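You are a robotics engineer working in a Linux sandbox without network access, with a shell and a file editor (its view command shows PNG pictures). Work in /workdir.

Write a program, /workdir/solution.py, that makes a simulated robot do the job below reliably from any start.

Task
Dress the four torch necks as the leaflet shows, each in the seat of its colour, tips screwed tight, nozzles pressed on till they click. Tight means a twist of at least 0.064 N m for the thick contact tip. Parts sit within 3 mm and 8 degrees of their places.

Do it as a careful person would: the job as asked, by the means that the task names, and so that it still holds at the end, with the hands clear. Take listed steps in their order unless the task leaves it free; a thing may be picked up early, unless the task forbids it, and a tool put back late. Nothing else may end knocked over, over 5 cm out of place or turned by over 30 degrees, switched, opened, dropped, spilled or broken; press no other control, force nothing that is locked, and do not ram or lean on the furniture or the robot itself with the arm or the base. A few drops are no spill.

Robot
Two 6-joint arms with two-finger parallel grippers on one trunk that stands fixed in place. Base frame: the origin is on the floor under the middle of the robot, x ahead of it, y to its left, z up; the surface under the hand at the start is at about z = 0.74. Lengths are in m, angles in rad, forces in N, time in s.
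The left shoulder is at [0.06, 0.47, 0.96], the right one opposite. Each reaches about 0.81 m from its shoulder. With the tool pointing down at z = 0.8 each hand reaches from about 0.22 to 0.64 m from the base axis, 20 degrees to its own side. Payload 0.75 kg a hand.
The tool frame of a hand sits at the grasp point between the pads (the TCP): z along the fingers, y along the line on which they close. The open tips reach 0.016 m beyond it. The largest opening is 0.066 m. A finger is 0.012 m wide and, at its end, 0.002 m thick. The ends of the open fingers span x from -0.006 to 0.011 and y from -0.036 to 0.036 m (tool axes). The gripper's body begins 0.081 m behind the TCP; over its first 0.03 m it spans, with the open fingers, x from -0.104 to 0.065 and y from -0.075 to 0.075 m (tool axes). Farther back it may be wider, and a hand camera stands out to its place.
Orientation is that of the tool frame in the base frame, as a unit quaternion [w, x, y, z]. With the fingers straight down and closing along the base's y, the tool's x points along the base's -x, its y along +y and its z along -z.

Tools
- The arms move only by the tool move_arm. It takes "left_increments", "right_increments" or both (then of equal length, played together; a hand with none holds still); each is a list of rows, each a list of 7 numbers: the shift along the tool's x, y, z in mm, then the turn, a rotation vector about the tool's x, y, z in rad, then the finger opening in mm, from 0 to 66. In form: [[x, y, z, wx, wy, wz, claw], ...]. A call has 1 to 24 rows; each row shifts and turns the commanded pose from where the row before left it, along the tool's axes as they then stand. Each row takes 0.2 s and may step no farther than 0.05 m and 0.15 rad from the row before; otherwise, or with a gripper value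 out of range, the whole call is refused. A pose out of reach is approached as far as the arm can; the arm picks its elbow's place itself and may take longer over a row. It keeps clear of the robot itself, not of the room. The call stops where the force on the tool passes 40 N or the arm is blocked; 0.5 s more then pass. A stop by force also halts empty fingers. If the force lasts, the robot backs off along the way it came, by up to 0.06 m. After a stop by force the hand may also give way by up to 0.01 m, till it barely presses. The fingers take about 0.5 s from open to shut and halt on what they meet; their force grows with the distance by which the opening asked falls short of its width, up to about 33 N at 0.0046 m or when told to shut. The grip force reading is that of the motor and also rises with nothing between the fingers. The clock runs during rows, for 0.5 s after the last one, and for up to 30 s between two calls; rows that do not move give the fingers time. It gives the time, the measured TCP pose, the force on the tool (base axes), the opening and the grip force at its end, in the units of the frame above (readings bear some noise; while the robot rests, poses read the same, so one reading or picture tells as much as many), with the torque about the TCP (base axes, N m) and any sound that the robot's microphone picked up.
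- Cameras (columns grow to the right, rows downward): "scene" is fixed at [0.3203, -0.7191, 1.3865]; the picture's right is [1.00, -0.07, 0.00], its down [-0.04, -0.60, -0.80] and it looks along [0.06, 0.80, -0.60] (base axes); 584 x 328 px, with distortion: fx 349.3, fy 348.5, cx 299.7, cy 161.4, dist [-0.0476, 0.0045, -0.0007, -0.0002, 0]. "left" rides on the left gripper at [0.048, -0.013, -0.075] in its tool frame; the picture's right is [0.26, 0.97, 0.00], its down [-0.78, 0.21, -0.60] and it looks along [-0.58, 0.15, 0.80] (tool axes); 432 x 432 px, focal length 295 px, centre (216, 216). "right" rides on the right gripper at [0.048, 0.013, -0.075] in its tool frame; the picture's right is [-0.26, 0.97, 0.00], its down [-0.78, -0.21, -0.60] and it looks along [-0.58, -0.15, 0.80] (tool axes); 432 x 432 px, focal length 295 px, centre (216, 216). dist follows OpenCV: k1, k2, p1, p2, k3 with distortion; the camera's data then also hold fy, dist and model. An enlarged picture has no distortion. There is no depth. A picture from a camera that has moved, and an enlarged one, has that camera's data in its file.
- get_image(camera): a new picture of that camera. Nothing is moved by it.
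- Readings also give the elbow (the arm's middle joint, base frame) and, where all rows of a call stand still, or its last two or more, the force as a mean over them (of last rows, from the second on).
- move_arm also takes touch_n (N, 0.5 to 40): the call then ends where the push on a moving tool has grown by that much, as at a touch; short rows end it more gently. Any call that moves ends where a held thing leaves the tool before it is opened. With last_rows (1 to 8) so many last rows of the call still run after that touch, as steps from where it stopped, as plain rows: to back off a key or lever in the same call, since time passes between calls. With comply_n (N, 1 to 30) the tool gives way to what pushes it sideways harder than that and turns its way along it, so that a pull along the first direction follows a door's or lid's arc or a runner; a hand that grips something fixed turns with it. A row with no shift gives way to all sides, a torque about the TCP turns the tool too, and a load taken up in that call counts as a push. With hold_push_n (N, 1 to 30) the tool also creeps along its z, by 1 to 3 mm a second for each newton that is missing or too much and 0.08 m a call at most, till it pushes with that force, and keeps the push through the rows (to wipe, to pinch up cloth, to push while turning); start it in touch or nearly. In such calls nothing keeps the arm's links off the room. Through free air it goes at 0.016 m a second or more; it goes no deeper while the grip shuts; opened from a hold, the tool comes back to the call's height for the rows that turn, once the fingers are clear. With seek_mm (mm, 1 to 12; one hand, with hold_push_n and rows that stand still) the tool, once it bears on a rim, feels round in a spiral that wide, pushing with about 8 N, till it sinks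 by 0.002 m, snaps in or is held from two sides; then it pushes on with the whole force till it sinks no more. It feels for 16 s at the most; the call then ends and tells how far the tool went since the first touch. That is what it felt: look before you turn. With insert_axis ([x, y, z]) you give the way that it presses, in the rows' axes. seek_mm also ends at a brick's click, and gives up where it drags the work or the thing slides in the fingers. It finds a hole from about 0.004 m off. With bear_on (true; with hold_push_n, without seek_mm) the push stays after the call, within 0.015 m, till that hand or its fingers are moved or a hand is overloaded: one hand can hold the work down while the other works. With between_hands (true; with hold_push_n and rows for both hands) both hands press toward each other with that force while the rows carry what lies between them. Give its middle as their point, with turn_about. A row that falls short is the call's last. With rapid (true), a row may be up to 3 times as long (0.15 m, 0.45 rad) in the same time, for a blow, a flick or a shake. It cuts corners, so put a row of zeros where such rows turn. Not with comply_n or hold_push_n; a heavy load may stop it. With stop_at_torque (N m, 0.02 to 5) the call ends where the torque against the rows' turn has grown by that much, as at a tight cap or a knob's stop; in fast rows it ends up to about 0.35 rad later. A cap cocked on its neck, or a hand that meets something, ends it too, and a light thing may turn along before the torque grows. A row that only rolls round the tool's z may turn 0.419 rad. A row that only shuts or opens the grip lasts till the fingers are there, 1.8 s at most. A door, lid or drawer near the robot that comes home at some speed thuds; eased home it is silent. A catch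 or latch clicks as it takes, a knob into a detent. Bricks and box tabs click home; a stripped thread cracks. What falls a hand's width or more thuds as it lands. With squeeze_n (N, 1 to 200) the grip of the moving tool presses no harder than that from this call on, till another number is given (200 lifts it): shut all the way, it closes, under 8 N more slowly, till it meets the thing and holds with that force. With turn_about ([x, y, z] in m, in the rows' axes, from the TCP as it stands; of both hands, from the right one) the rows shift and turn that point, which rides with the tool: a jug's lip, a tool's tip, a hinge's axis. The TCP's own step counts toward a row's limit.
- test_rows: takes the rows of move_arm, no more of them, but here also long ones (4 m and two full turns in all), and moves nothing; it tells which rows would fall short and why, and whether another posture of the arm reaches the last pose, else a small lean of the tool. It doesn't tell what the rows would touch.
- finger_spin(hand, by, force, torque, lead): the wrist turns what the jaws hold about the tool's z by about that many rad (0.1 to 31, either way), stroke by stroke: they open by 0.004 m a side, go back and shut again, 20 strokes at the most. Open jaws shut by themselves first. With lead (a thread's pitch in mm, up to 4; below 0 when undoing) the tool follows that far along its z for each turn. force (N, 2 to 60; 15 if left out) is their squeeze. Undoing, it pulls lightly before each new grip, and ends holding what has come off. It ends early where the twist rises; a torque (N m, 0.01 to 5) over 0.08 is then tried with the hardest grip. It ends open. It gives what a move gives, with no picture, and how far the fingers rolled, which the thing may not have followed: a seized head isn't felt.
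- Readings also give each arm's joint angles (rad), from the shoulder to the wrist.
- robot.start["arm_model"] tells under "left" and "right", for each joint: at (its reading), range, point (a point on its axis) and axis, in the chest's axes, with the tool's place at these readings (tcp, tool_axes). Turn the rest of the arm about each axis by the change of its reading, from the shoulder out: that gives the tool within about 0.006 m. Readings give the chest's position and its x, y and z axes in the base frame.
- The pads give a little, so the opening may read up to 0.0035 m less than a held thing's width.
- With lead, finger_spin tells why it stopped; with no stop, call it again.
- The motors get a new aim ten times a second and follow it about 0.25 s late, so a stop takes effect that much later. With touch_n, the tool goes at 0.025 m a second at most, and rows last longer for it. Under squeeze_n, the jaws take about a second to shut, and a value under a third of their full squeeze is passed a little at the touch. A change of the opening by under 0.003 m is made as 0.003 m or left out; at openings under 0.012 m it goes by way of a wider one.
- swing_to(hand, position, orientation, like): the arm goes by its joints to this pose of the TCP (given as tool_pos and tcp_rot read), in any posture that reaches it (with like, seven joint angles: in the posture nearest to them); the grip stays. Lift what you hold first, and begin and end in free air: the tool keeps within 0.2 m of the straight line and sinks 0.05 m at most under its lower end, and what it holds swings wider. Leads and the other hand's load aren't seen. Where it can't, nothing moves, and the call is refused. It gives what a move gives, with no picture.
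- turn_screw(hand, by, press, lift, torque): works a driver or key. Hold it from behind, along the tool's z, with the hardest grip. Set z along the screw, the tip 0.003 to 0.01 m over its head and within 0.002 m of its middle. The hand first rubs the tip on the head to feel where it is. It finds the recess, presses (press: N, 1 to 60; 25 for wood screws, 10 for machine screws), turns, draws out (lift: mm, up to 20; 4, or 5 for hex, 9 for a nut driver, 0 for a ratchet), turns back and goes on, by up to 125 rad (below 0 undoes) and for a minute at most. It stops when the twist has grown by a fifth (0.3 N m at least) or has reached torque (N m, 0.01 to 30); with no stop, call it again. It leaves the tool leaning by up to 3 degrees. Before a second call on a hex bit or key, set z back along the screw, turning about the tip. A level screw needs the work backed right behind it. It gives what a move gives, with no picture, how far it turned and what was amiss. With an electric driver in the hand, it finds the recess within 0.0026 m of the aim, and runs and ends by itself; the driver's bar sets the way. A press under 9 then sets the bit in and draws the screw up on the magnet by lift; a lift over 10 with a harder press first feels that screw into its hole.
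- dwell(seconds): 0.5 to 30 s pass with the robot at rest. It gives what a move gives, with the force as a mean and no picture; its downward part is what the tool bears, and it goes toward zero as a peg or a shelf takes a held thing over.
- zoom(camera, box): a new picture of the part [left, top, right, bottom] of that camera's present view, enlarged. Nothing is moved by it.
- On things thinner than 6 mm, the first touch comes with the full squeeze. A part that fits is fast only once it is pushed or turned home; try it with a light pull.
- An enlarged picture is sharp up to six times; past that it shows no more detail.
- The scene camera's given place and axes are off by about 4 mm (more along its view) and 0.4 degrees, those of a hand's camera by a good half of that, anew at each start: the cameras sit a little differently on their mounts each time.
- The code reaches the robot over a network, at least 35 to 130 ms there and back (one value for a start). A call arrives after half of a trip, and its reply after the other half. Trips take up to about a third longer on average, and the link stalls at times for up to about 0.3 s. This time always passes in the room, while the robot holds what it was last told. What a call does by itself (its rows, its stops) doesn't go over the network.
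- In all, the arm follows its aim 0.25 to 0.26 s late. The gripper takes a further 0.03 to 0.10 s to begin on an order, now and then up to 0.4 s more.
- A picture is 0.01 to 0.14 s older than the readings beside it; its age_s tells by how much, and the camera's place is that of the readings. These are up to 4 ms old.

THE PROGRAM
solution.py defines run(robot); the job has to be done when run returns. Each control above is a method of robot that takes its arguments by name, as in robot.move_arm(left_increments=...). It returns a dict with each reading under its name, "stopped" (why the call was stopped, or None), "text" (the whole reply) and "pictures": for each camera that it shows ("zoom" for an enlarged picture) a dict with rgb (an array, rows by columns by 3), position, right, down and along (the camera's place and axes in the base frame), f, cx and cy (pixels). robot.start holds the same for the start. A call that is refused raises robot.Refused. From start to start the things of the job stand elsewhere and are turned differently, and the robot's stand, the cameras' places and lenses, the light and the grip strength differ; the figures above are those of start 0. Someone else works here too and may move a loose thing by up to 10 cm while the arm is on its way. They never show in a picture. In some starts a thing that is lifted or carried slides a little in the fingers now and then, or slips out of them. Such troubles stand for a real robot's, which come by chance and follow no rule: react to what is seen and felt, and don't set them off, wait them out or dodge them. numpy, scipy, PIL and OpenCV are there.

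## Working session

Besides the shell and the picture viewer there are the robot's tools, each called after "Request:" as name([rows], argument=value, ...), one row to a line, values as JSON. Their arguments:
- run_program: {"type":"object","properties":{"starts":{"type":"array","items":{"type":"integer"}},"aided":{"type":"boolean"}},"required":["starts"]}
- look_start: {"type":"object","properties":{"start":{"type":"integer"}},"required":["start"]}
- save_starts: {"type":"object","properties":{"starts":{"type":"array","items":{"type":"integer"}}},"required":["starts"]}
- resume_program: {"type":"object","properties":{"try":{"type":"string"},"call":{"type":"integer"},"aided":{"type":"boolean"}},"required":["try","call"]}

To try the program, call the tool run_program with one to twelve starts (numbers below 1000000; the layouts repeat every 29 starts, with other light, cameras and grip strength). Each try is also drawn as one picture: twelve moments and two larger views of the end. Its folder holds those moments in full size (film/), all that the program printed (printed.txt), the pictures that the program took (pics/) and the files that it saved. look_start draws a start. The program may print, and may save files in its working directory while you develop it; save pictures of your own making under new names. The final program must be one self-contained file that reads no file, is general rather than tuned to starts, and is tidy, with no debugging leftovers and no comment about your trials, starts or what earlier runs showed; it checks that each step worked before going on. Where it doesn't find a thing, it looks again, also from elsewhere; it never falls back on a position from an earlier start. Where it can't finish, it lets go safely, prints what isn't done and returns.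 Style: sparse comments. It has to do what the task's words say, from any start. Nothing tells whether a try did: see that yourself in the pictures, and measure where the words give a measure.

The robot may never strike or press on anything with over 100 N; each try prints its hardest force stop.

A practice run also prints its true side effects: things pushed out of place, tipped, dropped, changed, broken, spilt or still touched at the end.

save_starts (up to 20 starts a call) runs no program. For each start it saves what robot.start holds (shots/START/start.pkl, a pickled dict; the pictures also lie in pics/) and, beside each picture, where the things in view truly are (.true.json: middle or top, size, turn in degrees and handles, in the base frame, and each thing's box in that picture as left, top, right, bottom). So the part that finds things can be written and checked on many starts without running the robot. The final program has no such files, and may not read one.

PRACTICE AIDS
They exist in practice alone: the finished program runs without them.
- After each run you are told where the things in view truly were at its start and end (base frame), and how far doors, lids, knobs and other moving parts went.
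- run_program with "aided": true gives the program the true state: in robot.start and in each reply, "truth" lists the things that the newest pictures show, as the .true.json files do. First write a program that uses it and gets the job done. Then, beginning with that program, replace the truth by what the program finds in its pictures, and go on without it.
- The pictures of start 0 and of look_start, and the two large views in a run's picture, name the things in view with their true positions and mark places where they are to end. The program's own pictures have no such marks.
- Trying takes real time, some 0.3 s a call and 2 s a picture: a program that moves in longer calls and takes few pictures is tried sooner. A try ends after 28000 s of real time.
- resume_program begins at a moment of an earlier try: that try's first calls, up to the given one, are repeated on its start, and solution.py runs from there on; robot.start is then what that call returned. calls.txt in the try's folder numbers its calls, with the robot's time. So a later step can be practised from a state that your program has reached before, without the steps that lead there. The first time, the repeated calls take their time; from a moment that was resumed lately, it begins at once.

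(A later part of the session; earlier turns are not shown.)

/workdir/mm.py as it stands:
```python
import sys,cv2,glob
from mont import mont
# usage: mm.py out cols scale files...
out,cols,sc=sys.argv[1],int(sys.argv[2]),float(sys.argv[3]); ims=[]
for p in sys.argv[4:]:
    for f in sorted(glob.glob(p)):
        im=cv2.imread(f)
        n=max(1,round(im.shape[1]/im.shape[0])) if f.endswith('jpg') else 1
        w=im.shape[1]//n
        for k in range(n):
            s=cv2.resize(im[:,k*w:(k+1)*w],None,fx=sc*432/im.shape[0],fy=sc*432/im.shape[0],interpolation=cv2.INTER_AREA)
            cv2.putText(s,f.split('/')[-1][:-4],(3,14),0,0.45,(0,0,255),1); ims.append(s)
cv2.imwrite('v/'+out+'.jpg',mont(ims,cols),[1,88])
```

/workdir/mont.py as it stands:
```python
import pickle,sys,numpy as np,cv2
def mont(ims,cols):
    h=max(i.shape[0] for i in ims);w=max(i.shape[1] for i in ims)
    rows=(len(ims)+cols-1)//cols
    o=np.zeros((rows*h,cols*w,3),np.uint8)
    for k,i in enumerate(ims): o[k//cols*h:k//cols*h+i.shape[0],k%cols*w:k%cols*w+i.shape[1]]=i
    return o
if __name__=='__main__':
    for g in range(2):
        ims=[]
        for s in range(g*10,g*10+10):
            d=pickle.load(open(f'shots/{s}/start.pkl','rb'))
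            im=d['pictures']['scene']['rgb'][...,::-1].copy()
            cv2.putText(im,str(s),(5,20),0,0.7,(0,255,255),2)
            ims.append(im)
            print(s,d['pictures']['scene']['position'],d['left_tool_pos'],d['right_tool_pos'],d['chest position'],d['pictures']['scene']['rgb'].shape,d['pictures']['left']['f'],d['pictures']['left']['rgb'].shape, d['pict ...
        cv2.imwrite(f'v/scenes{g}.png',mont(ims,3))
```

```bash
cd /workdir && R=runs/033_start2; sed -n '/^#590 /,/^#612 /p' $R/moves.txt | cut -c1-200; ls $R | grep "f11[12]"; python mm.py a 4 0.75 $R/f1110_hand*g $R/f1111_hand*g $R/f0575*confirm*g $R/f0728*confirm*g;  ls $R/pics | tail -n +2 | grep png | awk '{print}' | wc -l
```

```text
#590 808.5 r n21 p [ -4.9 -35.3 903.1] q [ 63.   43.4  79.3  99.  -59.2 -61.8] F [-3.5, -5.5, 1.7] M [0.11, 0.04, 0.07] op 0.011 14.3  
#591 809.8 r n2 p [ -4.8 -35.7 902.6] q [ 63.   43.6  79.2  99.  -59.5 -61.8] F [-2.9, -6.0, 1.6] M [0.08, 0.01, 0.05] op 0.0258 0.0 {'squeeze_n': 200} 
#592 814.6 r n21 p [ -1.3 -39.3 905.6] q [ 33.6  36.7  92.6 -73.6 -44.4  55.9] F [-4.6, -3.3, 2.1] M [-0.07, -0.03, -0.07] op 0.0258 0.1  
#595 817.1 r n2 p [ -1.3 -38.4 906.3] q [ 33.6  36.8  92.4 -73.6 -44.6  55.8] F [-3.2, -1.7, 2.9] M [-0.09, 0.07, 0.03] op 0.011 11.9 {'squeeze_n': 12} 
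#596 822.0 r n21 p [ -3.1 -34.9 905. ] q [ 62.9  43.5  79.3  98.2 -59.2 -61.3] F [-2.3, -5.0, 3.4] M [0.03, -0.02, 0.08] op 0.011 12.3  
#597 823.2 r n2 p [ -3.3 -35.5 903. ] q [ 62.9  43.8  79.   98.3 -59.6 -61.2] F [-2.3, -4.6, 3.2] M [-0.03, -0.05, -0.06] op 0.0262 0.1 {'squeeze_n': 200} 
#598 828.0 r n21 p [ -1.  -39.5 905.7] q [ 33.5  36.8  92.6 -73.4 -44.7  55.1] F [-5.1, -3.5, 2.5] M [0.01, -0.08, -0.1] op 0.0262 0.0  
#601 830.5 r n2 p [ -1.2 -38.7 905.8] q [ 33.5  37.   92.3 -73.5 -45.1  55.1] F [-4.2, -2.4, 0.8] M [-0.02, 0.03, -0.09] op 0.011 13.9 {'squeeze_n': 12} 
#602 835.3 r n21 p [ -4.4 -35.7 904.7] q [ 62.9  43.2  79.8  98.1 -59.  -60.8] F [-2.9, -5.4, 2.7] M [0.03, -0.06, 0.11] op 0.011 15.2  
#603 836.5 r n2 p [ -4.4 -36.  902.3] q [ 62.9  43.5  79.4  98.9 -59.3 -61.5] F [-2.7, -6.6, 1.2] M [0.04, -0.05, 0.06] op 0.0262 0.1 {'squeeze_n': 200} 
#604 841.4 r n21 p [ -1.5 -39.  904.9] q [ 33.6  36.9  93.  -71.9 -44.9  53.8] F [-6.1, -3.2, 1.4] M [-0.02, -0.08, -0.08] op 0.0262 0.1  
#607 843.9 r n2 p [ -1.6 -38.2 905.8] q [ 33.6  37.   92.5 -72.8 -45.1  54.8] F [-4.3, -2.8, 2.6] M [-0.08, -0.01, 0.05] op 0.011 11.5 {'squeeze_n': 12} 
#608 848.7 r n21 p [ -4.2 -35.7 904.6] q [ 62.9  43.1  79.9  98.3 -58.7 -61.2] F [-2.6, -5.4, 3.3] M [0.1, -0.06, 0.08] op 0.011 11.6  
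#609 849.7 r n2 p [ -4.8 -36.7 901.7] q [ 63.   43.4  79.8  98.4 -59.2 -61.3] F [-3.1, -7.1, 2.0] M [0.08, -0.01, 0.06] op 0.0262 0.0 {'squeeze_n': 200} 
#610 854.5 r n21 p [ -2.  -39.9 905. ] q [ 33.5  36.7  92.9 -73.1 -44.7  55.1] F [-5.9, -2.8, 1.5] M [-0.05, -0.06, -0.07] op 0.0262 0.1  
#613 857.0 r n2 p [ -1.8 -39.2 905.4] q [ 33.5  36.9  92.5 -73.7 -45.   55.5] F [-3.2, -1.9, 2.7] M [0.02, -0.08, 0.08] op 0.011 11.2 {'squeeze_n': 12} 
#614 861.8 r n21 p [ -4.7 -35.2 904. ] q [ 63.   43.3  79.7  97.9 -59.1 -61. ] F [-3.3, -6.1, 3.0] M [0.03, -0.01, 0.09] op 0.011 12.0  
#615 863.0 r n2 p [ -4.9 -34.8 901.7] q [ 63.   43.6  79.3  98.7 -59.1 -61.7] F [0.9, -1.1, 0.3] M [-0.06, 0.03, -0.05] op 0.0262 0.1 {'squeeze_n': 200} 
#616 867.9 r n21 p [ -0.6 -38.1 904. ] q [ 33.5  37.3  92.1 -73.3 -45.   55.3] F [-5.7, -2.9, 1.2] M [-0.02, -0.02, -0.07] op 0.0262 0.1  
#619 869.6 r n2 p [ -2.6 -40.1 902.9] q [ 33.4  37.   92.7 -73.6 -45.1  55.4] F [5.4, 4.0, -2.3] M [0.01, 0.04, 0.1] op 0.0262 0.0  
#620 870.6 r n2 p [ -2.3 -40.2 903. ] q [ 33.4  36.9  92.9 -73.2 -45.   54.9] F [0.3, -0.3, -2.1] M [0.05, 0.01, 0.03] op 0.0262 0.1  
#621 872.6 r n2 p [ -1.7 -40.  903.8] q [ 33.4  36.9  92.6 -73.8 -44.9  55.4] F [-0.4, 0.6, 0.5] M [-0.05, 0.03, 0.1] op 0.011 10.3 {'squeeze_n': 12} 
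#622 877.4 r n21 p [ -4.6 -35.5 903.5] q [ 63.   43.4  79.5  98.4 -59.3 -61. ] F [-3.4, -7.1, 1.4] M [0.03, 0.01, 0.07] op 0.011 10.2  
#623 878.6 r n2 p [ -3.9 -34.9 905.6] q [ 63.   43.4  79.2  98.4 -59.5 -61.2] F [-2.7, -7.0, 1.4] M [0.07, 0.0, 0.04] op 0.0262 0.0 {'squeeze_n': 200} 
#624 883.4 r n21 p [ -0.1 -41.2 906.5] q [ 33.3  36.6  92.9 -72.7 -44.9  54.2] F [-6.0, -2.5, 1.4] M [-0.08, 0.01, -0.11] op 0.0262 0.1  
#627 885.0 r n2 p [ -2.8 -37.2 904.6] q [ 33.7  37.1  92.5 -72.9 -45.   54.5] F [-4.1, -2.9, 1.6] M [0.01, 0.02, 0.05] op 0.0262 0.1  
#628 886.0 r n2 p [ -2.  -39.7 902.9] q [ 33.4  37.1  92.5 -73.7 -45.1  55. ] F [-0.6, -0.2, 0.7] M [-0.1, -0.06, 0.02] op 0.0262 0.0  
#629 888.0 r n2 p [ -1.3 -39.8 903.3] q [ 33.4  37.1  92.6 -73.1 -45.1  54.9] F [2.8, 2.1, 0.4] M [0.0, 0.08, 0.08] op 0.011 11.6 {'squeeze_n': 12} 
#630 892.8 r n21 p [ -4.4 -35.1 902.4] q [ 63.   43.6  79.   99.3 -59.2 -61.9] F [-3.4, -5.8, 3.0] M [0.04, -0.09, 0.08] op 0.011 12.0  
#631 894.0 r n2 p [ -4.8 -34.9 901.6] q [ 63.   43.6  78.9  99.6 -59.2 -62.3] F [-1.4, -2.1, 1.5] M [0.02, -0.08, -0.07] op 0.0262 0.0 {'squeeze_n': 200} 
#632 899.0 r n21 p [ -0.  -38.5 905.2] q [ 33.6  36.9  92.5 -72.6 -44.4  54.7] F [-4.4, -3.0, 2.3] M [-0.03, -0.05, -0.07] op 0.0262 0.1  
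#635 900.5 r n2 p [ -1.8 -39.6 903.1] q [ 33.6  37.   93.  -72.3 -44.8  54.8] F [5.8, 3.7, -3.2] M [-0.07, 0.05, -0.02] op 0.0262 0.1  
#636 902.6 r n2 p [ -2.  -39.9 902.9] q [ 33.6  36.8  93.1 -72.4 -44.5  54.8] F [4.8, 3.8, 0.5] M [0.09, 0.03, 0.01] op 0.011 11.2 {'squeeze_n': 12} 
#637 907.5 r n21 p [ -4.5 -35.3 901.5] q [ 62.9  43.4  79.8  98.4 -58.7 -61. ] F [-3.3, -7.7, 2.4] M [0.03, -0.02, 0.08] op 0.011 10.9  
#638 908.6 r n2 p [ -4.2 -34.3 901.2] q [ 62.9  43.5  79.7  98.2 -58.4 -60.9] F [-1.3, -2.4, 1.3] M [-0.01, 0.0, -0.05] op 0.0262 0.1 {'squeeze_n': 200} 
#639 913.4 r n21 p [ -1.1 -40.1 904.2] q [ 33.4  36.9  92.8 -72.7 -44.9  54.3] F [-5.9, -4.4, 1.0] M [-0.05, -0.07, -0.06] op 0.0262 0.1  
#642 915.9 r n2 p [ -1.4 -39.8 903.4] q [ 33.4  37.1  92.6 -73.  -45.2  54.3] F [-4.3, -2.5, 1.3] M [-0.04, -0.05, -0.11] op 0.0114 10.7 {'squeeze_n': 12} 
#643 920.7 r n21 p [ -4.  -35.3 902.3] q [ 62.9  43.4  79.7  98.2 -58.8 -60.8] F [-2.8, -7.0, 3.6] M [0.05, -0.05, 0.07] op 0.011 9.9  
#644 921.9 r n2 p [ -3.9 -35.8 899.7] q [ 62.9  43.8  79.3  98.8 -59.1 -61.3] F [-2.3, -6.7, 1.9] M [0.09, -0.05, 0.09] op 0.0262 0.0 {'squeeze_n': 200} 
#645 926.7 r n21 p [ -1.1 -38.8 903.4] q [ 33.5  37.1  92.5 -72.9 -44.9  55. ] F [-5.0, -2.9, 2.1] M [0.01, -0.04, -0.05] op 0.0262 0.1  
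#648 929.2 r n2 p [ -2.  -38.5 903.1] q [ 33.5  37.3  92.5 -72.9 -45.2  54.8] F [-4.2, -3.3, 1.4] M [0.02, -0.03, 0.07] op 0.011 11.3 {'squeeze_n': 12} 
#649 934.0 r n21 p [ -3.9 -35.5 902.1] q [ 62.9  43.5  79.6  98.1 -58.9 -60.9] F [-3.4, -7.3, 3.7] M [0.0, -0.02, 0.09] op 0.0114 11.6  
#650 935.1 r n2 p [ -3.9 -36.7 899.6] q [ 62.9  43.8  79.6  98.1 -59.2 -60.7] F [-1.0, -5.7, 1.9] M [0.03, 0.02, 0.08] op 0.0262 0.1 {'squeeze_n': 200} 
#651 939.9 r n21 p [ -2.4 -39.3 902.5] q [ 33.6  37.1  93.  -72.2 -44.9  53.8] F [-4.9, -2.3, 2.2] M [-0.02, -0.03, -0.08] op 0.0262 0.1  
#654 942.4 r n2 p [ -2.2 -38.8 902.1] q [ 33.5  37.4  92.5 -73.  -45.4  54.3] F [-4.0, -2.9, 0.5] M [0.06, -0.01, 0.1] op 0.011 11.1 {'squeeze_n': 12} 
#655 947.2 r n21 p [ -3.6 -35.5 901.1] q [ 62.8  43.6  79.5  98.5 -58.8 -61.3] F [-4.1, -6.6, 2.2] M [0.08, 0.0, 0.1] op 0.011 11.0  
#656 948.4 r n2 p [ -3.2 -35.9 900.4] q [ 62.8  43.8  79.2  98.5 -59.2 -61.4] F [-2.9, -6.2, 1.2] M [0.05, 0.02, 0.07] op 0.0262 0.1 {'squeeze_n': 200} 
#657 953.2 r n21 p [ -0.4 -39.4 904. ] q [ 33.4  37.1  92.4 -73.2 -44.9  54.9] F [-6.6, -2.7, 1.8] M [-0.02, -0.06, -0.11] op 0.0262 0.0  
#660 954.7 r n2 p [ -2.2 -38.5 901.5] q [ 33.7  37.2  92.6 -73.  -44.6  55.1] F [1.8, 1.4, -0.9] M [0.01, 0.0, -0.07] op 0.0262 0.0  
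#661 955.7 r n2 p [ -2.1 -39.5 901.1] q [ 33.5  37.2  92.6 -73.4 -44.7  55.5] F [4.6, 3.5, -3.3] M [-0.07, 0.03, 0.04] op 0.0262 0.2  
#662 957.7 r n2 p [ -2.1 -39.9 900.6] q [ 33.6  37.2  92.9 -72.8 -44.7  54.9] F [3.7, 2.3, 0.1] M [0.0, 0.07, 0.07] op 0.011 11.2 {'squeeze_n': 12} 
#663 962.5 r n21 p [ -5.5 -35.8 900.1] q [ 63.   43.4  79.9  98.6 -58.7 -61.3] F [-3.3, -6.1, 1.6] M [0.11, -0.07, 0.11] op 0.0114 12.2  
#664 963.8 r n2 p [ -5.2 -37.6 899.5] q [ 62.9  43.5  79.8  98.9 -59.2 -61.3] F [-3.5, -6.5, 1.3] M [0.05, -0.04, 0.06] op 0.0262 0.1 {'squeeze_n': 200} 
#665 968.6 r n21 p [ -0.7 -40.7 903.5] q [ 33.3  37.1  92.9 -72.1 -45.4  53.9] F [-5.2, -3.4, 2.4] M [-0.05, -0.06, -0.09] op 0.0262 0.1  
#668 970.1 r n2 p [ -1.9 -39.6 902.8] q [ 33.5  37.1  92.8 -72.7 -45.2  54.2] F [-5.3, -2.1, 0.5] M [0.09, -0.06, 0.01] op 0.0262 0.1  
#669 972.3 r n2 p [ -1.6 -38.3 903.4] q [ 33.5  37.3  92.5 -72.4 -45.2  54.5] F [-1.2, -2.0, 1.3] M [-0.04, 0.03, 0.04] op 0.011 10.2 {'squeeze_n': 12} 
#670 977.1 r n21 p [ -3.9 -35.1 902. ] q [ 63.   43.9  79.1  98.4 -59.5 -61.3] F [-3.2, -6.9, 4.2] M [0.09, 0.0, 0.07] op 0.011 10.0  
#671 978.2 r n2 p [ -4.7 -36.5 897.1] q [ 63.   44.1  79.1  99.3 -59.5 -61.8] F [-2.9, -5.1, 1.9] M [0.03, -0.07, -0.06] op 0.0262 0.0 {'squeeze_n': 200} 
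#672 983.0 r n21 p [ -0.3 -39.9 901.2] q [ 33.5  37.3  92.8 -72.1 -44.9  54.2] F [-5.8, -3.3, 1.2] M [0.01, -0.03, -0.1] op 0.0262 0.1  
#675 985.7 r n2 p [ -0.2 -39.4 900.7] q [ 33.5  37.4  92.5 -72.6 -44.7  54.7] F [-3.3, -2.8, 1.6] M [-0.05, -0.01, 0.13] op 0.011 12.3 {'squeeze_n': 12} 
#676 990.5 r n21 p [ -4.6 -35.  900. ] q [ 62.9  43.7  79.4  98.7 -58.9 -61.4] F [-3.0, -6.8, 1.7] M [0.09, -0.07, 0.12] op 0.0114 12.6  
#677 991.7 r n2 p [ -4.  -35.2 899.1] q [ 63.   44.1  78.9  98.9 -59.4 -61.7] F [-2.7, -4.4, 1.7] M [0.06, -0.03, 0.08] op 0.0262 0.1 {'squeeze_n': 200} 
#678 996.5 r n21 p [ -0.8 -39.4 902.1] q [ 33.5  37.2  92.5 -73.2 -44.7  54.8] F [-6.3, -3.2, 1.9] M [-0.04, -0.05, -0.07] op 0.0262 0.1  
#681 999.1 r n2 p [ -1.7 -38.7 901.9] q [ 33.5  37.3  92.3 -73.5 -45.   54.9] F [-4.2, -2.8, 0.6] M [0.0, -0.07, 0.1] op 0.011 10.3 {'squeeze_n': 12} 
#682 1004.1 r n21 p [ -3.5 -35.2 900.6] q [ 62.8  43.8  79.2  98.8 -59.  -61.3] F [-2.5, -6.7, 2.2] M [0.05, -0.03, 0.09] op 0.011 10.2  
#683 1005.3 r n2 p [ -3.7 -35.1 898.9] q [ 62.9  43.9  79.1  98.9 -58.9 -61.4] F [-2.6, -6.7, 0.6] M [0.09, 0.01, 0.0] op 0.0262 0.0 {'squeeze_n': 200} 
#684 1010.1 r n21 p [ -0.7 -38.2 901. ] q [ 33.6  37.6  92.5 -72.  -45.1  54. ] F [-6.3, -3.2, 1.3] M [-0.03, -0.05, -0.08] op 0.0262 0.1  
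#687 1011.9 r n2 p [ -1.1 -38.1 900.6] q [ 33.6  37.6  92.3 -72.8 -45.1  54.4] F [-3.6, -2.4, 1.8] M [0.06, -0.06, -0.01] op 0.0106 33.3 {'squeeze_n': 200} 
#688 1020.1 r n24 p [ -4.2 -36.3 900.1] q [ 58.9  36.7  93.4  79.  -42.8 -50.8] F [-2.2, -5.4, 2.0] M [0.09, 0.03, 0.08] op 0.0106 33.3 {'stop_at_torque': 0.09} 
#689 1021.3 r n2 p [ -4.2 -36.6 898.9] q [ 58.9  36.8  93.5  78.8 -42.8 -50.5] F [-1.4, -4.3, 1.9] M [-0.07, 0.0, 0.13] op 0.0258 0.0 {'squeeze_n': 200} 
#690 1025.7 r n19 p [ -1.7 -39.2 901.4] q [ 33.6  37.2  92.6 -73.1 -44.7  55.1] F [-6.0, -3.1, 1.2] M [-0.03, -0.07, -0.04] op 0.0258 0.1  
#693 1027.5 r n2 p [ -1.7 -39.  901.6] q [ 33.6  37.2  92.5 -73.3 -44.7  55.1] F [-4.4, -3.4, 1.5] M [-0.05, -0.04, -0.09] op 0.0106 32.9 {'squeeze_n': 200} 
#694 1035.3 r n24 p [ -4.2 -36.5 900.5] q [ 58.9  36.6  93.9  77.8 -42.8 -49.5] F [-2.6, -4.3, 2.0] M [0.12, 0.01, 0.05] op 0.0106 32.7 {'stop_at_torque': 0.09} 
#695 1036.5 r n2 p [ -4.7 -37.2 898.7] q [ 58.9  36.8  93.8  78.1 -43.1 -49.6] F [-2.5, -6.5, 1.6] M [0.03, 0.05, 0.09] op 0.0266 0.0 {'squeeze_n': 200} 
#696 1040.9 r n19 p [ -1.8 -38.8 901.7] q [ 33.6  37.3  92.9 -71.8 -44.9  53.2] F [-4.5, -2.3, 2.2] M [-0.06, -0.05, -0.1] op 0.0266 0.0  
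#699 1042.6 r n2 p [ -2.3 -38.3 901.6] q [ 33.6  37.3  92.7 -72.5 -45.   53.9] F [-4.6, -3.4, 0.8] M [0.09, 0.03, -0.03] op 0.0106 33.0 {'squeeze_n': 200} 
#700 1053.2 r n24 p [ -4.3 -36.6 900.4] q [ 58.8  36.5  94.1  77.3 -42.5 -49.1] F [-2.5, -4.6, 2.8] M [0.1, 0.09, 0.15] op 0.0103 32.8 {'stop_at_torque': 0.09} 
#701 1054.2 r n2 p [ -4.6 -37.5 897.6] q [ 58.8  36.7  94.   78.2 -42.5 -49.8] F [-3.6, -4.7, 1.4] M [0.03, 0.01, 0.0] op 0.0262 0.0 {'squeeze_n': 200} 
#702 1058.4 r n18 p [ -0.9 -40.9 900.9] q [ 33.3  37.3  92.8 -72.9 -45.   54.5] F [-4.6, -3.3, 1.2] M [-0.02, -0.03, -0.1] op 0.0262 0.0  
#705 1059.9 r n2 p [ -2.7 -37.4 900.8] q [ 33.7  37.5  92.3 -73.2 -45.1  54.7] F [-4.4, -3.3, 2.5] M [-0.01, -0.08, 0.03] op 0.0262 0.2  
#706 1060.9 r n2 p [ -2.  -37.8 900.9] q [ 33.6  37.5  92.3 -73.1 -45.1  54.8] F [-0.2, 0.2, -1.1] M [0.02, 0.06, -0.02] op 0.0262 0.0  
#707 1062.1 r n2 p [ -1.8 -37.9 901. ] q [ 33.6  37.5  92.3 -73.1 -45.   54.8] F [1.5, 1.7, 0.7] M [0.04, -0.01, 0.09] op 0.0106 32.8 {'squeeze_n': 200} 
#708 1069.9 r n24 p [ -3.6 -36.1 900.2] q [ 58.8  36.7  93.5  78.4 -42.7 -50. ] F [-3.0, -5.7, 2.4] M [0.07, 0.03, 0.07] op 0.0106 33.5 {'stop_at_torque': 0.09} 
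#709 1071.1 r n2 p [ -3.3 -36.4 898.6] q [ 58.8  36.9  93.4  78.5 -42.9 -50.1] F [-2.0, -3.2, 2.0] M [0.02, 0.06, 0.04] op 0.0258 0.0 {'squeeze_n': 200} 
#710 1075.6 r n19 p [ -1.3 -40.1 900.6] q [ 33.4  37.4  92.5 -73.2 -45.2  54.7] F [-5.5, -4.5, 2.0] M [-0.01, -0.05, -0.08] op 0.0258 0.1  
#713 1077.3 r n2 p [ -1.6 -39.2 901. ] q [ 33.5  37.4  92.5 -72.8 -45.2  54.5] F [-4.4, -2.6, 1.8] M [0.03, -0.04, 0.05] op 0.0106 33.0 {'squeeze_n': 200} 
#714 1087.1 r n24 p [ -3.2 -35.7 900.4] q [ 58.9  36.9  93.3  78.1 -43.2 -49.3] F [-2.1, -4.5, 3.4] M [-0.01, -0.04, 0.18] op 0.0106 32.8 {'stop_at_torque': 0.09} 
#715 1088.3 r n2 p [ -3.4 -36.8 897.3] q [ 58.9  37.1  93.3  78.7 -43.1 -49.8] F [-2.8, -4.9, 1.8] M [0.04, -0.08, -0.06] op 0.0258 0.0 {'squeeze_n': 200} 
#716 1092.7 r n19 p [ -0.7 -40.  900.2] q [ 33.5  37.4  92.9 -72.  -44.8  53.6] F [-4.9, -2.3, 1.9] M [-0.04, -0.09, -0.11] op 0.0258 0.1  
#719 1094.5 r n2 p [  0.  -39.5 900.9] q [ 33.5  37.5  92.6 -72.1 -44.9  54. ] F [-2.4, -1.8, 2.0] M [-0.02, -0.02, 0.1] op 0.0106 32.8 {'squeeze_n': 200} 
#720 1101.3 r n23 p [ -3.5 -35.7 899.6] q [ 58.8  36.9  93.6  77.7 -42.8 -49.4] F [-2.9, -4.4, 4.1] M [-0.03, 0.03, 0.17] op 0.0106 32.9 {'stop_at_torque': 0.09} 
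#721 1102.5 r n2 p [ -3.1 -36.9 897.6] q [ 58.8  37.   93.3  79.  -42.8 -50. ] F [-3.8, -5.0, 1.4] M [0.08, 0.04, 0.08] op 0.0258 0.1 {'squeeze_n': 200} 
#722 1106.9 r n19 p [ -0.8 -39.7 900.3] q [ 33.4  37.6  92.6 -72.2 -45.3  54. ] F [-5.5, -2.7, 1.0] M [-0.03, -0.07, -0.09] op 0.0258 0.0  
#725 1108.6 r n2 p [ -1.  -38.5 900.7] q [ 33.5  37.6  92.5 -72.1 -45.1  54.1] F [-3.1, -2.4, 2.0] M [0.07, 0.08, 0.11] op 0.0106 32.6 {'squeeze_n': 200} 
#726 1114.9 r n24 p [ -3.9 -36.1 899.9] q [ 58.9  36.8  93.5  78.2 -42.9 -49.7] F [-2.9, -5.9, 3.1] M [0.02, 0.02, 0.15] op 0.0106 33.6 {'stop_at_torque': 0.09} 
#727 1116.1 r n2 p [ -3.7 -36.5 898.7] q [ 59.   37.   93.3  78.8 -43.3 -50.3] F [-2.6, -5.4, 1.7] M [0.04, 0.0, 0.07] op 0.0258 0.0 {'squeeze_n': 200} 
#728 1120.5 r n19 p [ -0.1 -39.1 900.3] q [ 33.5  37.5  92.6 -72.2 -44.7  54.1] F [-5.7, -3.5, 1.2] M [-0.03, -0.07, -0.1] op 0.0258 0.1  
#731 1122.4 r n4 p [ -8.2 -80.2 915. ] q [ 29.6  31.7 100.4 -73.8 -48.2  52.8] F [5.3, 3.9, -2.1] M [-0.03, 0.06, -0.13] op 0.0258 0.1  
#732 1128.0 r n23 p [-197.7 -493.4 1052. ] q [ -0.6 -27.5 118.    0.8  88.7  -0.7] F [4.0, 1.5, 1.1] M [-0.09, -0.05, -0.03] op 0.0258 0.1  
#733 1133.1 l n21 p [104.7 259.5 784.2] q [-20.8  49.2  66.4   3.9  60.  131.9] F [-9.2, 3.3, 1.1] M [-0.01, 0.04, 0.07] op 0.0388 0.2  
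#735 1134.6 l n2 p [105.8 259.5 784.3] q [-20.9  49.3  66.2   4.2  60.  131.8] F [-7.7, 2.9, 1.3] M [-0.02, -0.01, 0.05] op 0.0266 0.1 {'squeeze_n': 200} 
#736 1135.6 l n2 p [111.9 261.  771.5] q [-20.6  51.   65.6   4.5  57.9 132.3] F [-7.8, 1.1, 1.5] M [-0.04, 0.1, 0.08] op 0.0266 0.0  
#737 1136.6 l n2 p [112.1 259.2 771.5] q [-20.7  51.   65.6   4.3  57.7 132.3] F [-5.9, 1.7, 0.7] M [-0.01, -0.04, 0.01] op 0.0266 0.2  
< truncated lines 104-436 >
... 71.4 120.6] F [-6.6, 6.3, -1.9] M [0.08, 0.06, 0.03] op 0.0657 0.1  
#1221 1996.6 l n7 p [-154.2   22.1  983.5] q [-62.1  18.9  80.9  11.5  67.4 147.7] F [4.3, -7.6, 0.6] M [-0.07, -0.02, 0.06] op 0.0657 0.0  
#1223 2002.1 l n24 p [-165.6  424.5 1056.5] q [ -6.9 -22.2 113.3   0.7  86.4  16.7] F [3.9, -1.1, 1.8] M [0.04, -0.07, -0.1] op 0.0657 0.0  
#1224 2003.5 l n4 p [-196.   452.6 1054.5] q [  0.3 -27.2 117.4  -0.8  88.8   0.5] F [4.3, 0.2, 1.9] M [-0.01, -0.06, -0.1] op 0.0657 0.1  
#1225 2009.0 r n24 p [ 20.6 -53.7 946. ] q [  50.4   31.3   76.   -29.6   38.4 -113. ] F [-4.5, -5.6, -0.5] M [0.03, 0.03, -0.12] op 0.0654 0.1  
#1226 2009.8 r n1 p [ 20.9 -52.5 946.7] q [  50.4   31.3   76.   -29.5   38.1 -113.4] F [-2.9, -3.6, 0.0] M [-0.03, 0.06, -0.1] op 0.0654 0.0  
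#1228 2012.2 r n8 p [-156.7   22.4  982.7] q [  67.3   35.6   53.6  -11.6   76.5 -147.3] F [-4.5, -7.9, -1.9] M [0.09, -0.05, -0.07] op 0.0654 0.2  
#1230 2014.9 r n10 p [-164.6 -229.4  980.7] q [ 56.3   1.3 106.  -17.8  73.3 -85. ] F [2.7, 4.5, -0.5] M [0.0, 0.05, 0.03] op 0.0654 0.1  
#1232 2017.4 r n8 p [ 101.1 -241.   972.6] q [  29.9   34.    59.2  -13.    71.2 -136. ] F [-4.0, -2.3, -1.5] M [-0.05, -0.05, -0.04] op 0.0654 0.0  
#1234 2022.3 r n4 p [  67.7 -159.8  915. ] q [  39.7   34.9   70.4  -19.7   54.8 -138. ] F [1.2, 0.4, 0.9] M [0.06, 0.07, -0.1] op 0.0654 0.0  
#1237 2024.8 r n6 p [ 97.6 -80.7 959.3] q [  37.1   49.7   34.     4.3   69.4 -129. ] F [-10.7, -7.4, -2.2] M [-0.05, -0.11, 0.08] op 0.0654 0.0  
#1239 2027.2 r n8 p [-159.4    7.7  978.5] q [  66.5   28.3   67.4  -10.8   65.5 -145.6] F [3.3, 9.6, 1.1] M [0.01, 0.1, -0.08] op 0.0654 0.0  
#1241 2029.3 r n7 p [-150.  -231.4  986. ] q [  51.1   -5.3  112.5  -13.4   59.4 -135.4] F [3.4, 4.4, 0.7] M [-0.06, 0.05, 0.03] op 0.0654 0.1  
#1243 2031.7 r n8 p [ 106.3 -245.1  971.9] q [  26.2   31.5   63.2   -3.7   65.1 -164.5] F [-8.9, -3.1, -2.3] M [0.02, -0.06, -0.06] op 0.0654 0.1  
#1245 2037.2 r n24 p [-179.2 -488.3 1054.3] q [  1.  -24.7 115.4   0.3  87.4  -7.4] F [4.4, 0.8, 2.4] M [0.01, -0.06, 0.03] op 0.0654 0.1  
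#1246 2038.2 r n2 p [-195.5 -493.1 1052.3] q [ -0.3 -27.3 117.8   0.6  88.4  -0.7] F [3.8, 0.8, 1.9] M [-0.03, 0.03, 0.07] op 0.0654 0.1  
#1247 2041.2 l n12 p [-139.8  245.9  975.6] q [-40.8  14.6  90.9   8.  100.   41.7] F [-4.7, 4.3, -1.3] M [-0.06, -0.01, 0.06] op 0.0657 0.0  
#1249 2044.6 l n13 p [116.2 289.  982. ] q [-20.5  33.5  58.   11.9  77.4 145.9] F [-8.8, 3.1, -2.4] M [-0.08, -0.02, 0.07] op 0.0657 0.1  
#1251 2046.9 l n8 p [ 28.4  14.  965.1] q [-52.7  49.1  37.6  29.7  79.7 120.2] F [-7.0, 9.9, -1.0] M [-0.05, 0.0, -0.1] op 0.0657 0.0  
#1253 2048.8 l n6 p [-168.3    8.8  982.2] q [-67.4  25.3  71.8  19.4  79.1 120.3] F [3.1, -8.6, 1.0] M [0.03, -0.05, 0.04] op 0.0657 0.1  
#1255 2055.0 l n13 p [-192.3  338.9  894.6] q [-37.   -1.2 128.1  14.4  70.   60.5] F [3.3, -3.1, -1.0] M [0.01, -0.03, -0.11] op 0.0657 0.0  
#1257 2057.0 l n6 p [ -2.  328.4 888.5] q [-24.3  28.7  85.8  18.5  80.5  75.5] F [-6.6, 2.3, -0.1] M [-0.06, -0.03, 0.05] op 0.0657 0.0  
#1259 2059.3 l n8 p [157.2 287.1 928.8] q [-20.9  44.8  48.9  17.4  75.3 127.2] F [-11.0, 4.4, -1.6] M [0.04, 0.03, 0.08] op 0.0657 0.0  
#1261 2061.4 l n7 p [ 52.5 135.2 930.7] q [-37.5  31.8  71.7  14.1  59.6 154.4] F [7.4, -6.1, -0.1] M [0.02, 0.01, 0.08] op 0.0657 0.0  
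#1263 2063.3 l n5 p [-85.6 148.5 936.8] q [-48.7  16.5  93.8  17.3  66.5 112.2] F [5.4, -5.2, -1.2] M [-0.05, 0.04, -0.08] op 0.0657 0.1  
#1265 2065.5 l n7 p [-221.9  113.1  889.8] q [-64.6  22.2  94.6   9.7  80.4  53.8] F [-1.7, 3.1, -0.1] M [-0.06, -0.03, -0.11] op 0.0657 0.0  
#1267 2068.3 l n10 p [-80.4 -45.5 893.3] q [-59.7  47.6  49.1  14.   74.6 126.9] F [-6.5, 10.2, 0.0] M [-0.07, 0.02, 0.08] op 0.0657 0.0  
#1269 2073.8 l n24 p [-195.7  451.9 1053.6] q [  0.3 -27.3 117.7  -0.9  88.3   1. ] F [2.7, 0.2, 2.2] M [0.05, -0.12, -0.03] op 0.0657 0.1  
#1270 2074.6 l n1 p [-196.5  451.9 1053. ] q [  0.4 -27.4 117.9  -1.   88.3   1.1] F [4.2, -0.3, 1.9] M [0.04, -0.07, -0.09] op 0.0657 0.1  
#1271 2078.0 r n14 p [-209.9 -101.   888.1] q [53.8 28.  85.2 20.4 77.5 38.5] F [-3.8, -4.8, 0.5] M [-0.04, -0.03, 0.1] op 0.0654 0.1  
#1273 2080.6 r n9 p [-51.7 -59.2 929.4] q [41.3 41.6 53.7 25.4 80.5 91.7] F [-6.4, -6.2, -0.3] M [0.0, -0.11, 0.06] op 0.0654 0.1  
#1275 2083.7 r n12 p [  76.1 -100.4  930.7] q [ 35.   43.   51.3  11.7  62.4 154. ] F [-5.3, -3.0, 0.4] M [-0.03, 0.06, 0.09] op 0.0654 0.1  
#1277 2085.7 r n6 p [ 158.2 -282.6  882.3] q [ 15.1  41.4  64.2  16.8  52.5 130.4] F [10.4, 2.4, -1.7] M [-0.04, 0.08, -0.02] op 0.0654 0.0  
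#1279 2087.7 r n6 p [  -8.9 -273.4  935.9] q [ 20.7  13.2  99.3  21.1  52.9 109.1] F [6.5, 2.7, -1.0] M [0.0, 0.0, -0.08] op 0.0654 0.1  
#1281 2089.6 r n6 p [-192.2 -308.1  935.1] q [ 26.3 -18.9 137.5  27.1  46.1 110.5] F [4.3, 0.4, -0.7] M [-0.07, 0.02, 0.08] op 0.0654 0.1  
#1283 2097.4 r n13 p [ 68.7 -40.5 957. ] q [ 36.2  48.   40.2  24.3  63.7 112.2] F [-9.5, -7.8, -1.2] M [0.06, -0.04, 0.0] op 0.0654 0.0  
#1285 2099.6 r n7 p [-155.3   11.3  980.4] q [ 55.9  33.1  58.4  20.4  74.6 104.8] F [5.4, 8.8, 1.4] M [0.05, 0.07, -0.05] op 0.0654 0.1  
#1287 2101.9 r n8 p [-139.2 -256.1  982.9] q [ 25.3   3.  104.9  29.5  76.9  54. ] F [5.4, 2.2, 0.8] M [-0.06, -0.04, -0.05] op 0.0654 0.1  
#1289 2104.7 r n10 p [ 117.4 -256.6  973.8] q [ 15.9  35.6  56.8  23.6  71.9 117.6] F [-9.4, -2.3, -1.5] M [0.02, 0.04, 0.05] op 0.0654 0.1  
#1291 2108.6 r n16 p [-195.1 -494.9 1052.4] q [ -0.6 -27.3 117.7   0.5  88.4  -0.5] F [4.6, 0.9, 1.8] M [0.06, -0.05, -0.08] op 0.0654 0.0  
#1292 2111.2 l n10 p [-127.7  253.   975.7] q [-34.7  17.5  86.5   0.9 103.7  25.5] F [-4.0, 4.2, -1.6] M [-0.05, -0.03, 0.03] op 0.0657 0.1  
#1294 2114.8 l n14 p [ 93.6 283.9 980.5] q [-24.3  29.7  65.9  19.2  75.8 122.9] F [-7.7, 3.3, -2.2] M [-0.02, 0.06, 0.1] op 0.0657 0.0  
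#1296 2117.1 l n8 p [ 25.   12.4 968.3] q [-53.1  48.6  38.   29.8  79.8 120. ] F [-2.8, 3.7, -0.4] M [0.03, 0.07, 0.01] op 0.0657 0.0  
#1298 2119.0 l n6 p [-173.7   24.7  979.3] q [-68.1  24.9  73.4  21.   82.7  96. ] F [3.3, -9.2, 1.2] M [0.06, 0.04, -0.02] op 0.0657 0.1  
#1300 2125.9 l n16 p [-194.   349.9  935.2] q [-25.2  -4.  121.3   0.7  81.8  26.9] F [5.0, -2.9, 0.9] M [0.0, 0.05, -0.07] op 0.0657 0.0  
#1302 2128.7 l n10 p [ 10.2 366.8 927.7] q [ -3.1  31.6  72.7 -17.9  96.2 -16.3] F [-8.2, 0.5, -1.4] M [0.03, -0.14, -0.05] op 0.0657 0.0  
#1304 2131.8 l n12 p [171.1 320.9 889.7] q [ -4.2  48.3  50.2 -26.3  71.5 -98.4] F [-10.1, 1.3, -0.1] M [0.05, 0.01, -0.1] op 0.0657 0.0  
#1306 2133.8 l n6 p [ 86.2 150.  932. ] q [-22.9  48.6  40.3 -23.1  86.6 -99.9] F [-10.1, 4.4, -1.9] M [-0.06, -0.06, -0.05] op 0.0657 0.1  
#1308 2136.0 l n7 p [-67.4 166.7 894.7] q [-28.7  18.5 100.3 -28.4  55.7 -93. ] F [6.2, -3.4, -1.2] M [0.0, 0.04, -0.08] op 0.0657 0.1  
#1310 2138.1 l n7 p [-204.3  120.6  934.1] q [-45.1  11.  102.6 -25.6  71.1 -69.1] F [4.7, -4.6, -0.8] M [-0.07, 0.02, 0.08] op 0.0657 0.1  
#1312 2140.9 l n10 p [-80.4 -21.7 924.2] q [ -50.1   32.1   72.2  -13.8   54.3 -145.3] F [-6.0, 7.4, 0.0] M [0.07, 0.06, -0.06] op 0.0657 0.1  
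#1314 2145.0 l n16 p [-198.8  450.1 1052.8] q [  0.2 -28.  118.3  -1.4  88.3  -0.1] F [3.2, -0.8, 2.4] M [-0.03, -0.06, 0.07] op 0.0657 0.1  
#1315 2148.4 r n14 p [-213.1  -94.1  927.7] q [55.2 27.9 77.5 18.7 87.1 35.7] F [-3.7, -6.3, -0.8] M [0.03, -0.06, 0.08] op 0.0654 0.1  
#1317 2150.1 r n5 p [-58.7 -68.3 887.3] q [41.1 48.9 48.3 24.9 87.9 52.6] F [-8.5, -7.2, -0.7] M [-0.04, 0.01, 0.07] op 0.0654 0.1  
#1319 2153.0 r n10 p [  76.4 -126.   882. ] q [25.4 57.2 36.5 35.6 81.8 55.7] F [-6.7, -3.0, 1.0] M [-0.06, -0.09, 0.04] op 0.0654 0.2  
#1321 2155.8 r n10 p [ 167.7 -278.9  886.5] q [ 13.2  49.6  47.5  21.7  68.2 106.1] F [13.0, 3.1, -0.5] M [0.02, 0.08, 0.09] op 0.0654 0.0  
#1323 2158.3 r n9 p [   7.3 -285.8  895.5] q [15.  30.9 80.3 26.8 77.2 43.4] F [8.2, 2.9, -1.3] M [-0.05, -0.03, -0.1] op 0.0654 0.1  
#1325 2160.2 r n6 p [-187.2 -287.2  932.9] q [ 31.    2.4 114.3  18.5  75.8  32.7] F [5.0, 2.2, -0.2] M [0.02, 0.08, -0.01] op 0.0654 0.1  
#1327 2167.8 r n11 p [ 53.6 -17.  964.1] q [ 40.7  49.7  34.6  16.   66.3 117.7] F [-9.9, -8.1, -1.7] M [-0.02, 0.05, 0.11] op 0.0654 0.0  
#1329 2169.7 r n6 p [-129.7   13.1  978.2] q [ 52.2  41.1  45.3  24.9  84.  104.5] F [8.1, 9.9, 1.4] M [-0.01, -0.04, -0.1] op 0.0654 0.0  
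#1331 2172.1 r n8 p [-153.4 -241.3  985.4] q [ 31.1  -2.5 109.7  25.6  68.2  75.5] F [5.0, 3.2, 0.9] M [0.01, 0.03, -0.01] op 0.0654 0.0  
#1333 2174.4 r n8 p [ 110.9 -245.   970.2] q [16.7 43.  43.7 24.3 85.1 91.4] F [-11.1, -2.8, -1.6] M [0.05, -0.03, 0.02] op 0.0654 0.0  
#1335 2177.5 r n12 p [-200.5 -490.3 1051.7] q [  0.7 -28.4 118.7   0.4  88.5   1.1] F [3.5, 0.9, 2.7] M [0.03, -0.07, -0.06] op 0.0654 0.1  
#1336 2179.3 l n6 p [-131.7  288.6  973.2] q [-17.6   8.4  99.9 -20.3  92.7 -22.8] F [-5.3, 2.4, -1.9] M [-0.01, -0.09, -0.05] op 0.0657 0.2  
#1338 2182.2 l n10 p [112.7 320.  982.9] q [ -4.4  37.5  51.7 -26.1  88.  -81.1] F [-10.2, 1.7, -3.4] M [0.05, -0.04, -0.08] op 0.0657 0.2  
#1340 2184.3 l n7 p [ 98.9  94.4 968.9] q [ -25.1   41.9   50.4  -32.4   66.3 -118.7] F [-9.4, 4.7, -1.6] M [0.09, 0.0, -0.09] op 0.0657 0.1  
#1342 2186.9 l n9 p [-145.7   41.5  982.8] q [-46.3  21.8  77.2 -25.4  77.  -79.7] F [6.1, -5.8, 0.8] M [-0.02, 0.01, 0.11] op 0.0657 0.1  
#1344 2192.2 l n10 p [-186.9  354.5  895. ] q [-11.8   0.  126.  -15.3  72.2 -14.9] F [3.4, -1.4, -0.7] M [-0.02, -0.03, 0.09] op 0.0657 0.0  
#1346 2194.4 l n7 p [ 13.3 371.5 886.3] q [  0.8  30.3  83.9 -25.9  81.4 -47.3] F [-6.9, -0.6, 0.6] M [0.07, -0.11, -0.06] op 0.0657 0.0  
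#1348 2196.6 l n7 p [167.6 319.1 887.8] q [ -4.3  47.6  52.  -26.6  70.7 -97.9] F [-9.2, 0.1, 0.0] M [0.04, 0.03, -0.08] op 0.0657 0.1  
#1350 2198.5 l n6 p [ 64.5 154.8 930.8] q [ -24.8   32.9   69.5  -20.8   62.4 -111.3] F [9.5, -4.2, -0.1] M [0.03, 0.08, -0.08] op 0.0657 0.1  
#1352 2200.3 l n5 p [-77.1 179.8 934.9] q [-26.8  10.8 104.3 -31.1  56.5 -90.4] F [6.2, -2.3, 0.0] M [0.04, 0.06, -0.01] op 0.0657 0.1  
#1354 2202.2 l n5 p [-209.3  148.   931.6] q [-40.9   1.1 117.8 -32.7  57.3 -79.4] F [3.5, -3.6, -1.2] M [0.08, 0.04, 0.03] op 0.0657 0.2  
#1356 2204.5 l n8 p [-72.  -23.4 924.9] q [ -49.2   34.8   67.   -14.6   59.  -145. ] F [-5.5, 6.5, -0.8] M [-0.01, 0.01, -0.09] op 0.0657 0.0  
#1358 2208.5 l n16 p [-201.2  450.4 1048.1] q [  0.3 -28.4 119.5  -1.5  87.6   0.1] F [3.4, -1.2, 2.2] M [0.0, -0.05, 0.12] op 0.0657 0.1  
#1359 2212.1 r n15 p [-217.5  -75.6  925.1] q [ 66.6  39.8  58.4  -3.9 104.3 -36.8] F [-3.6, -8.5, 0.0] M [0.06, -0.03, -0.05] op 0.0654 0.1  
#1361 2216.0 r n16 p [-74.1 -62.2 891.2] q [  53.5   29.8   81.7   -7.3   49.3 -156.5] F [4.5, 6.1, -1.2] M [-0.07, 0.05, -0.06] op 0.0654 0.1  
#1363 2219.0 r n11 p [  65.7 -124.5  926.6] q [  38.7   39.8   57.3   -5.5   63.2 -126.5] F [-2.4, -2.3, 1.8] M [-0.09, 0.03, 0.02] op 0.0654 0.0  
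#1365 2221.0 r n6 p [ 157.4 -272.3  887.7] q [  22.8   41.1   63.7   -8.9   52.1 -157.7] F [0.0, 0.0, 1.8] M [0.01, 0.09, -0.08] op 0.0654 0.1  
#1367 2222.9 r n6 p [ -21.9 -260.8  891.5] q [  35.9   14.2  108.4  -20.6   39.4 -142.2] F [5.6, 4.0, -1.3] M [-0.07, 0.05, -0.01] op 0.0654 0.1  
#1369 2225.8 r n11 p [-201.3 -284.1  933.4] q [ 53.7  -0.9 118.1 -13.2  72.6 -64.8] F [3.1, 3.6, 0.0] M [0.04, 0.01, 0.05] op 0.0654 0.0  
#1371 2232.6 r n9 p [  8.6 -71.3 930.7] q [ 48.9  37.5  61.6 -14.9  62.1 -41.9] F [-5.5, -6.5, -0.7] M [-0.1, 0.01, 0.01] op 0.0654 0.0  
#1373 2235.6 r n11 p [-164.4   15.3  981.3] q [  69.7   45.1   36.9  -16.9   94.9 -103. ] F [-3.5, -7.8, -1.7] M [0.08, 0.04, -0.05] op 0.0654 0.0  
#1375 2237.9 r n8 p [-151.  -218.7  982.7] q [  55.3    1.9  104.8  -17.9   69.9 -109. ] F [3.8, 6.1, -0.2] M [0.01, 0.04, -0.1] op 0.0654 0.1  
#1377 2240.2 r n8 p [ 111.7 -224.9  974.5] q [  29.1   37.8   51.4   -7.6   73.9 -163. ] F [-9.7, -5.0, -2.8] M [0.01, -0.05, -0.08] op 0.0654 0.1  
#1379 2245.8 r n24 p [-182.2 -488.5 1055.6] q [  1.3 -25.1 115.6  -0.   87.9  -7. ] F [3.3, 0.6, 2.1] M [-0.05, -0.02, 0.02] op 0.0654 0.1  
#1380 2246.8 r n2 p [-199.1 -492.5 1052. ] q [  0.1 -28.1 118.4   0.3  88.5  -0.2] F [3.7, -0.8, 2.3] M [0.0, -0.06, 0.05] op 0.0654 0.1  
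#1381 2248.8 l n7 p [-128.2  253.9  978.1] q [-31.3  17.2  86.4  -5.2 103.9   5.9] F [-6.0, 3.0, -1.3] M [0.05, -0.03, 0.08] op 0.0657 0.1  
#1383 2253.3 l n19 p [104.2 321.3 978.5] q [ -5.   28.1  69.1 -25.5  71.8 -99.7] F [-5.6, 0.8, -1.3] M [0.09, 0.02, -0.12] op 0.0657 0.0  
#1385 2255.7 l n8 p [109.7 136.4 951.8] q [-15.8  56.   31.9 -49.8  88.1 -67.5] F [-13.3, 3.5, -1.1] M [0.09, 0.03, 0.11] op 0.0657 0.0  
#1387 2258.0 l n8 p [-125.7   18.   977.8] q [-46.7  44.4  39.6 -24.9 107.1 -59.6] F [9.3, -8.8, 2.0] M [-0.06, -0.01, 0.05] op 0.0657 0.2  
#1389 2263.5 l n11 p [-172.1  350.8  897.6] q [-15.5   7.3 117.2  -9.8  80.7   1. ] F [5.3, -2.1, -0.9] M [0.0, 0.06, 0.07] op 0.0657 0.2  
#1391 2265.5 l n6 p [  9.5 352.1 885.1] q [-11.4  37.   71.1  -3.6  95.   19.9] F [-8.2, 1.2, -0.8] M [-0.01, -0.1, 0.08] op 0.0657 0.0  
#1393 2269.4 l n16 p [165.5 294.1 932.9] q [-19.2  51.9  33.9  14.3  86.2 125.5] F [-11.6, 5.5, -2.6] M [-0.09, -0.07, 0.03] op 0.0657 0.0  
#1395 2271.6 l n7 p [ 67.3 143.  889.5] q [-34.7  37.9  67.8   9.8  60.4 151.8] F [7.6, -5.1, -1.1] M [0.01, -0.04, 0.07] op 0.0657 0.1  
#1397 2274.3 l n10 p [-82.  136.3 934.3] q [-50.2  25.7  80.3  17.6  81.7  91.1] F [-0.5, 1.2, 1.0] M [0.0, -0.04, -0.1] op 0.0657 0.1  
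#1399 2276.5 l n7 p [-215.2  108.4  893.7] q [-61.1  25.8  87.9   3.6  87.   37.1] F [0.4, 0.6, 1.6] M [-0.05, 0.0, -0.09] op 0.0657 0.1  
#1401 2280.4 l n16 p [-87.4 -49.5 930. ] q [-60.   42.8  51.2  12.5  73.3 151. ] F [-5.8, 8.6, -1.6] M [-0.01, 0.05, 0.11] op 0.0657 0.1  
#1403 2286.0 l n24 p [-148.7  425.8 1059.9] q [ -5.8 -19.  110.    0.2  86.6  18.4] F [3.3, -0.4, 1.8] M [0.02, -0.04, -0.08] op 0.0657 0.2  
#1404 2287.4 l n4 p [-194.6  454.1 1052.8] q [  1.3 -26.8 117.5  -1.5  88.4   1.9] F [3.8, 0.2, 1.9] M [0.03, -0.08, -0.05] op 0.0657 0.1  
#1405 2290.6 r n13 p [-197.1 -113.4  883.5] q [48.  24.8 93.1 29.4 69.8 50.1] F [-4.2, -4.5, 0.3] M [-0.03, -0.02, 0.11] op 0.0654 0.0  
#1407 2292.7 r n7 p [-71.7 -67.8 929.9] q [43.  30.7 72.8 24.4 64.6 94.5] F [-5.2, -4.9, 0.4] M [0.0, 0.04, 0.06] op 0.0654 0.0  
#1409 2295.3 r n9 p [  62.1 -101.   926.2] q [ 34.9  40.   57.8  14.9  59.1 135.5] F [-8.0, -5.1, -0.9] M [0.07, -0.07, 0.01] op 0.0654 0.1  
#1411 2297.2 r n6 p [ 175.8 -279.2  932. ] q [ 17.2  45.6  45.8   7.4  67.7 161.1] F [-11.2, -3.0, -1.0] M [0.05, -0.03, 0.05] op 0.0654 0.0  
#1413 2299.4 r n7 p [  -2.6 -288.5  929.7] q [ 16.6  13.3 101.5  27.8  51.2 108.3] F [6.4, 1.6, 0.1] M [-0.07, 0.07, -0.02] op 0.0654 0.0  
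#1415 2301.5 r n7 p [-184.4 -301.4  932.2] q [ 22.4  -7.5 127.2  30.3  61.4  68.8] F [4.8, 0.9, -0.3] M [-0.03, -0.02, -0.07] op 0.0654 0.0  
f1113_hand.jpg
f1113_hand.pkl
f1113_locate.jpg
f1113_locate.pkl
f1120_locate.jpg
f1120_locate.pkl
441
```

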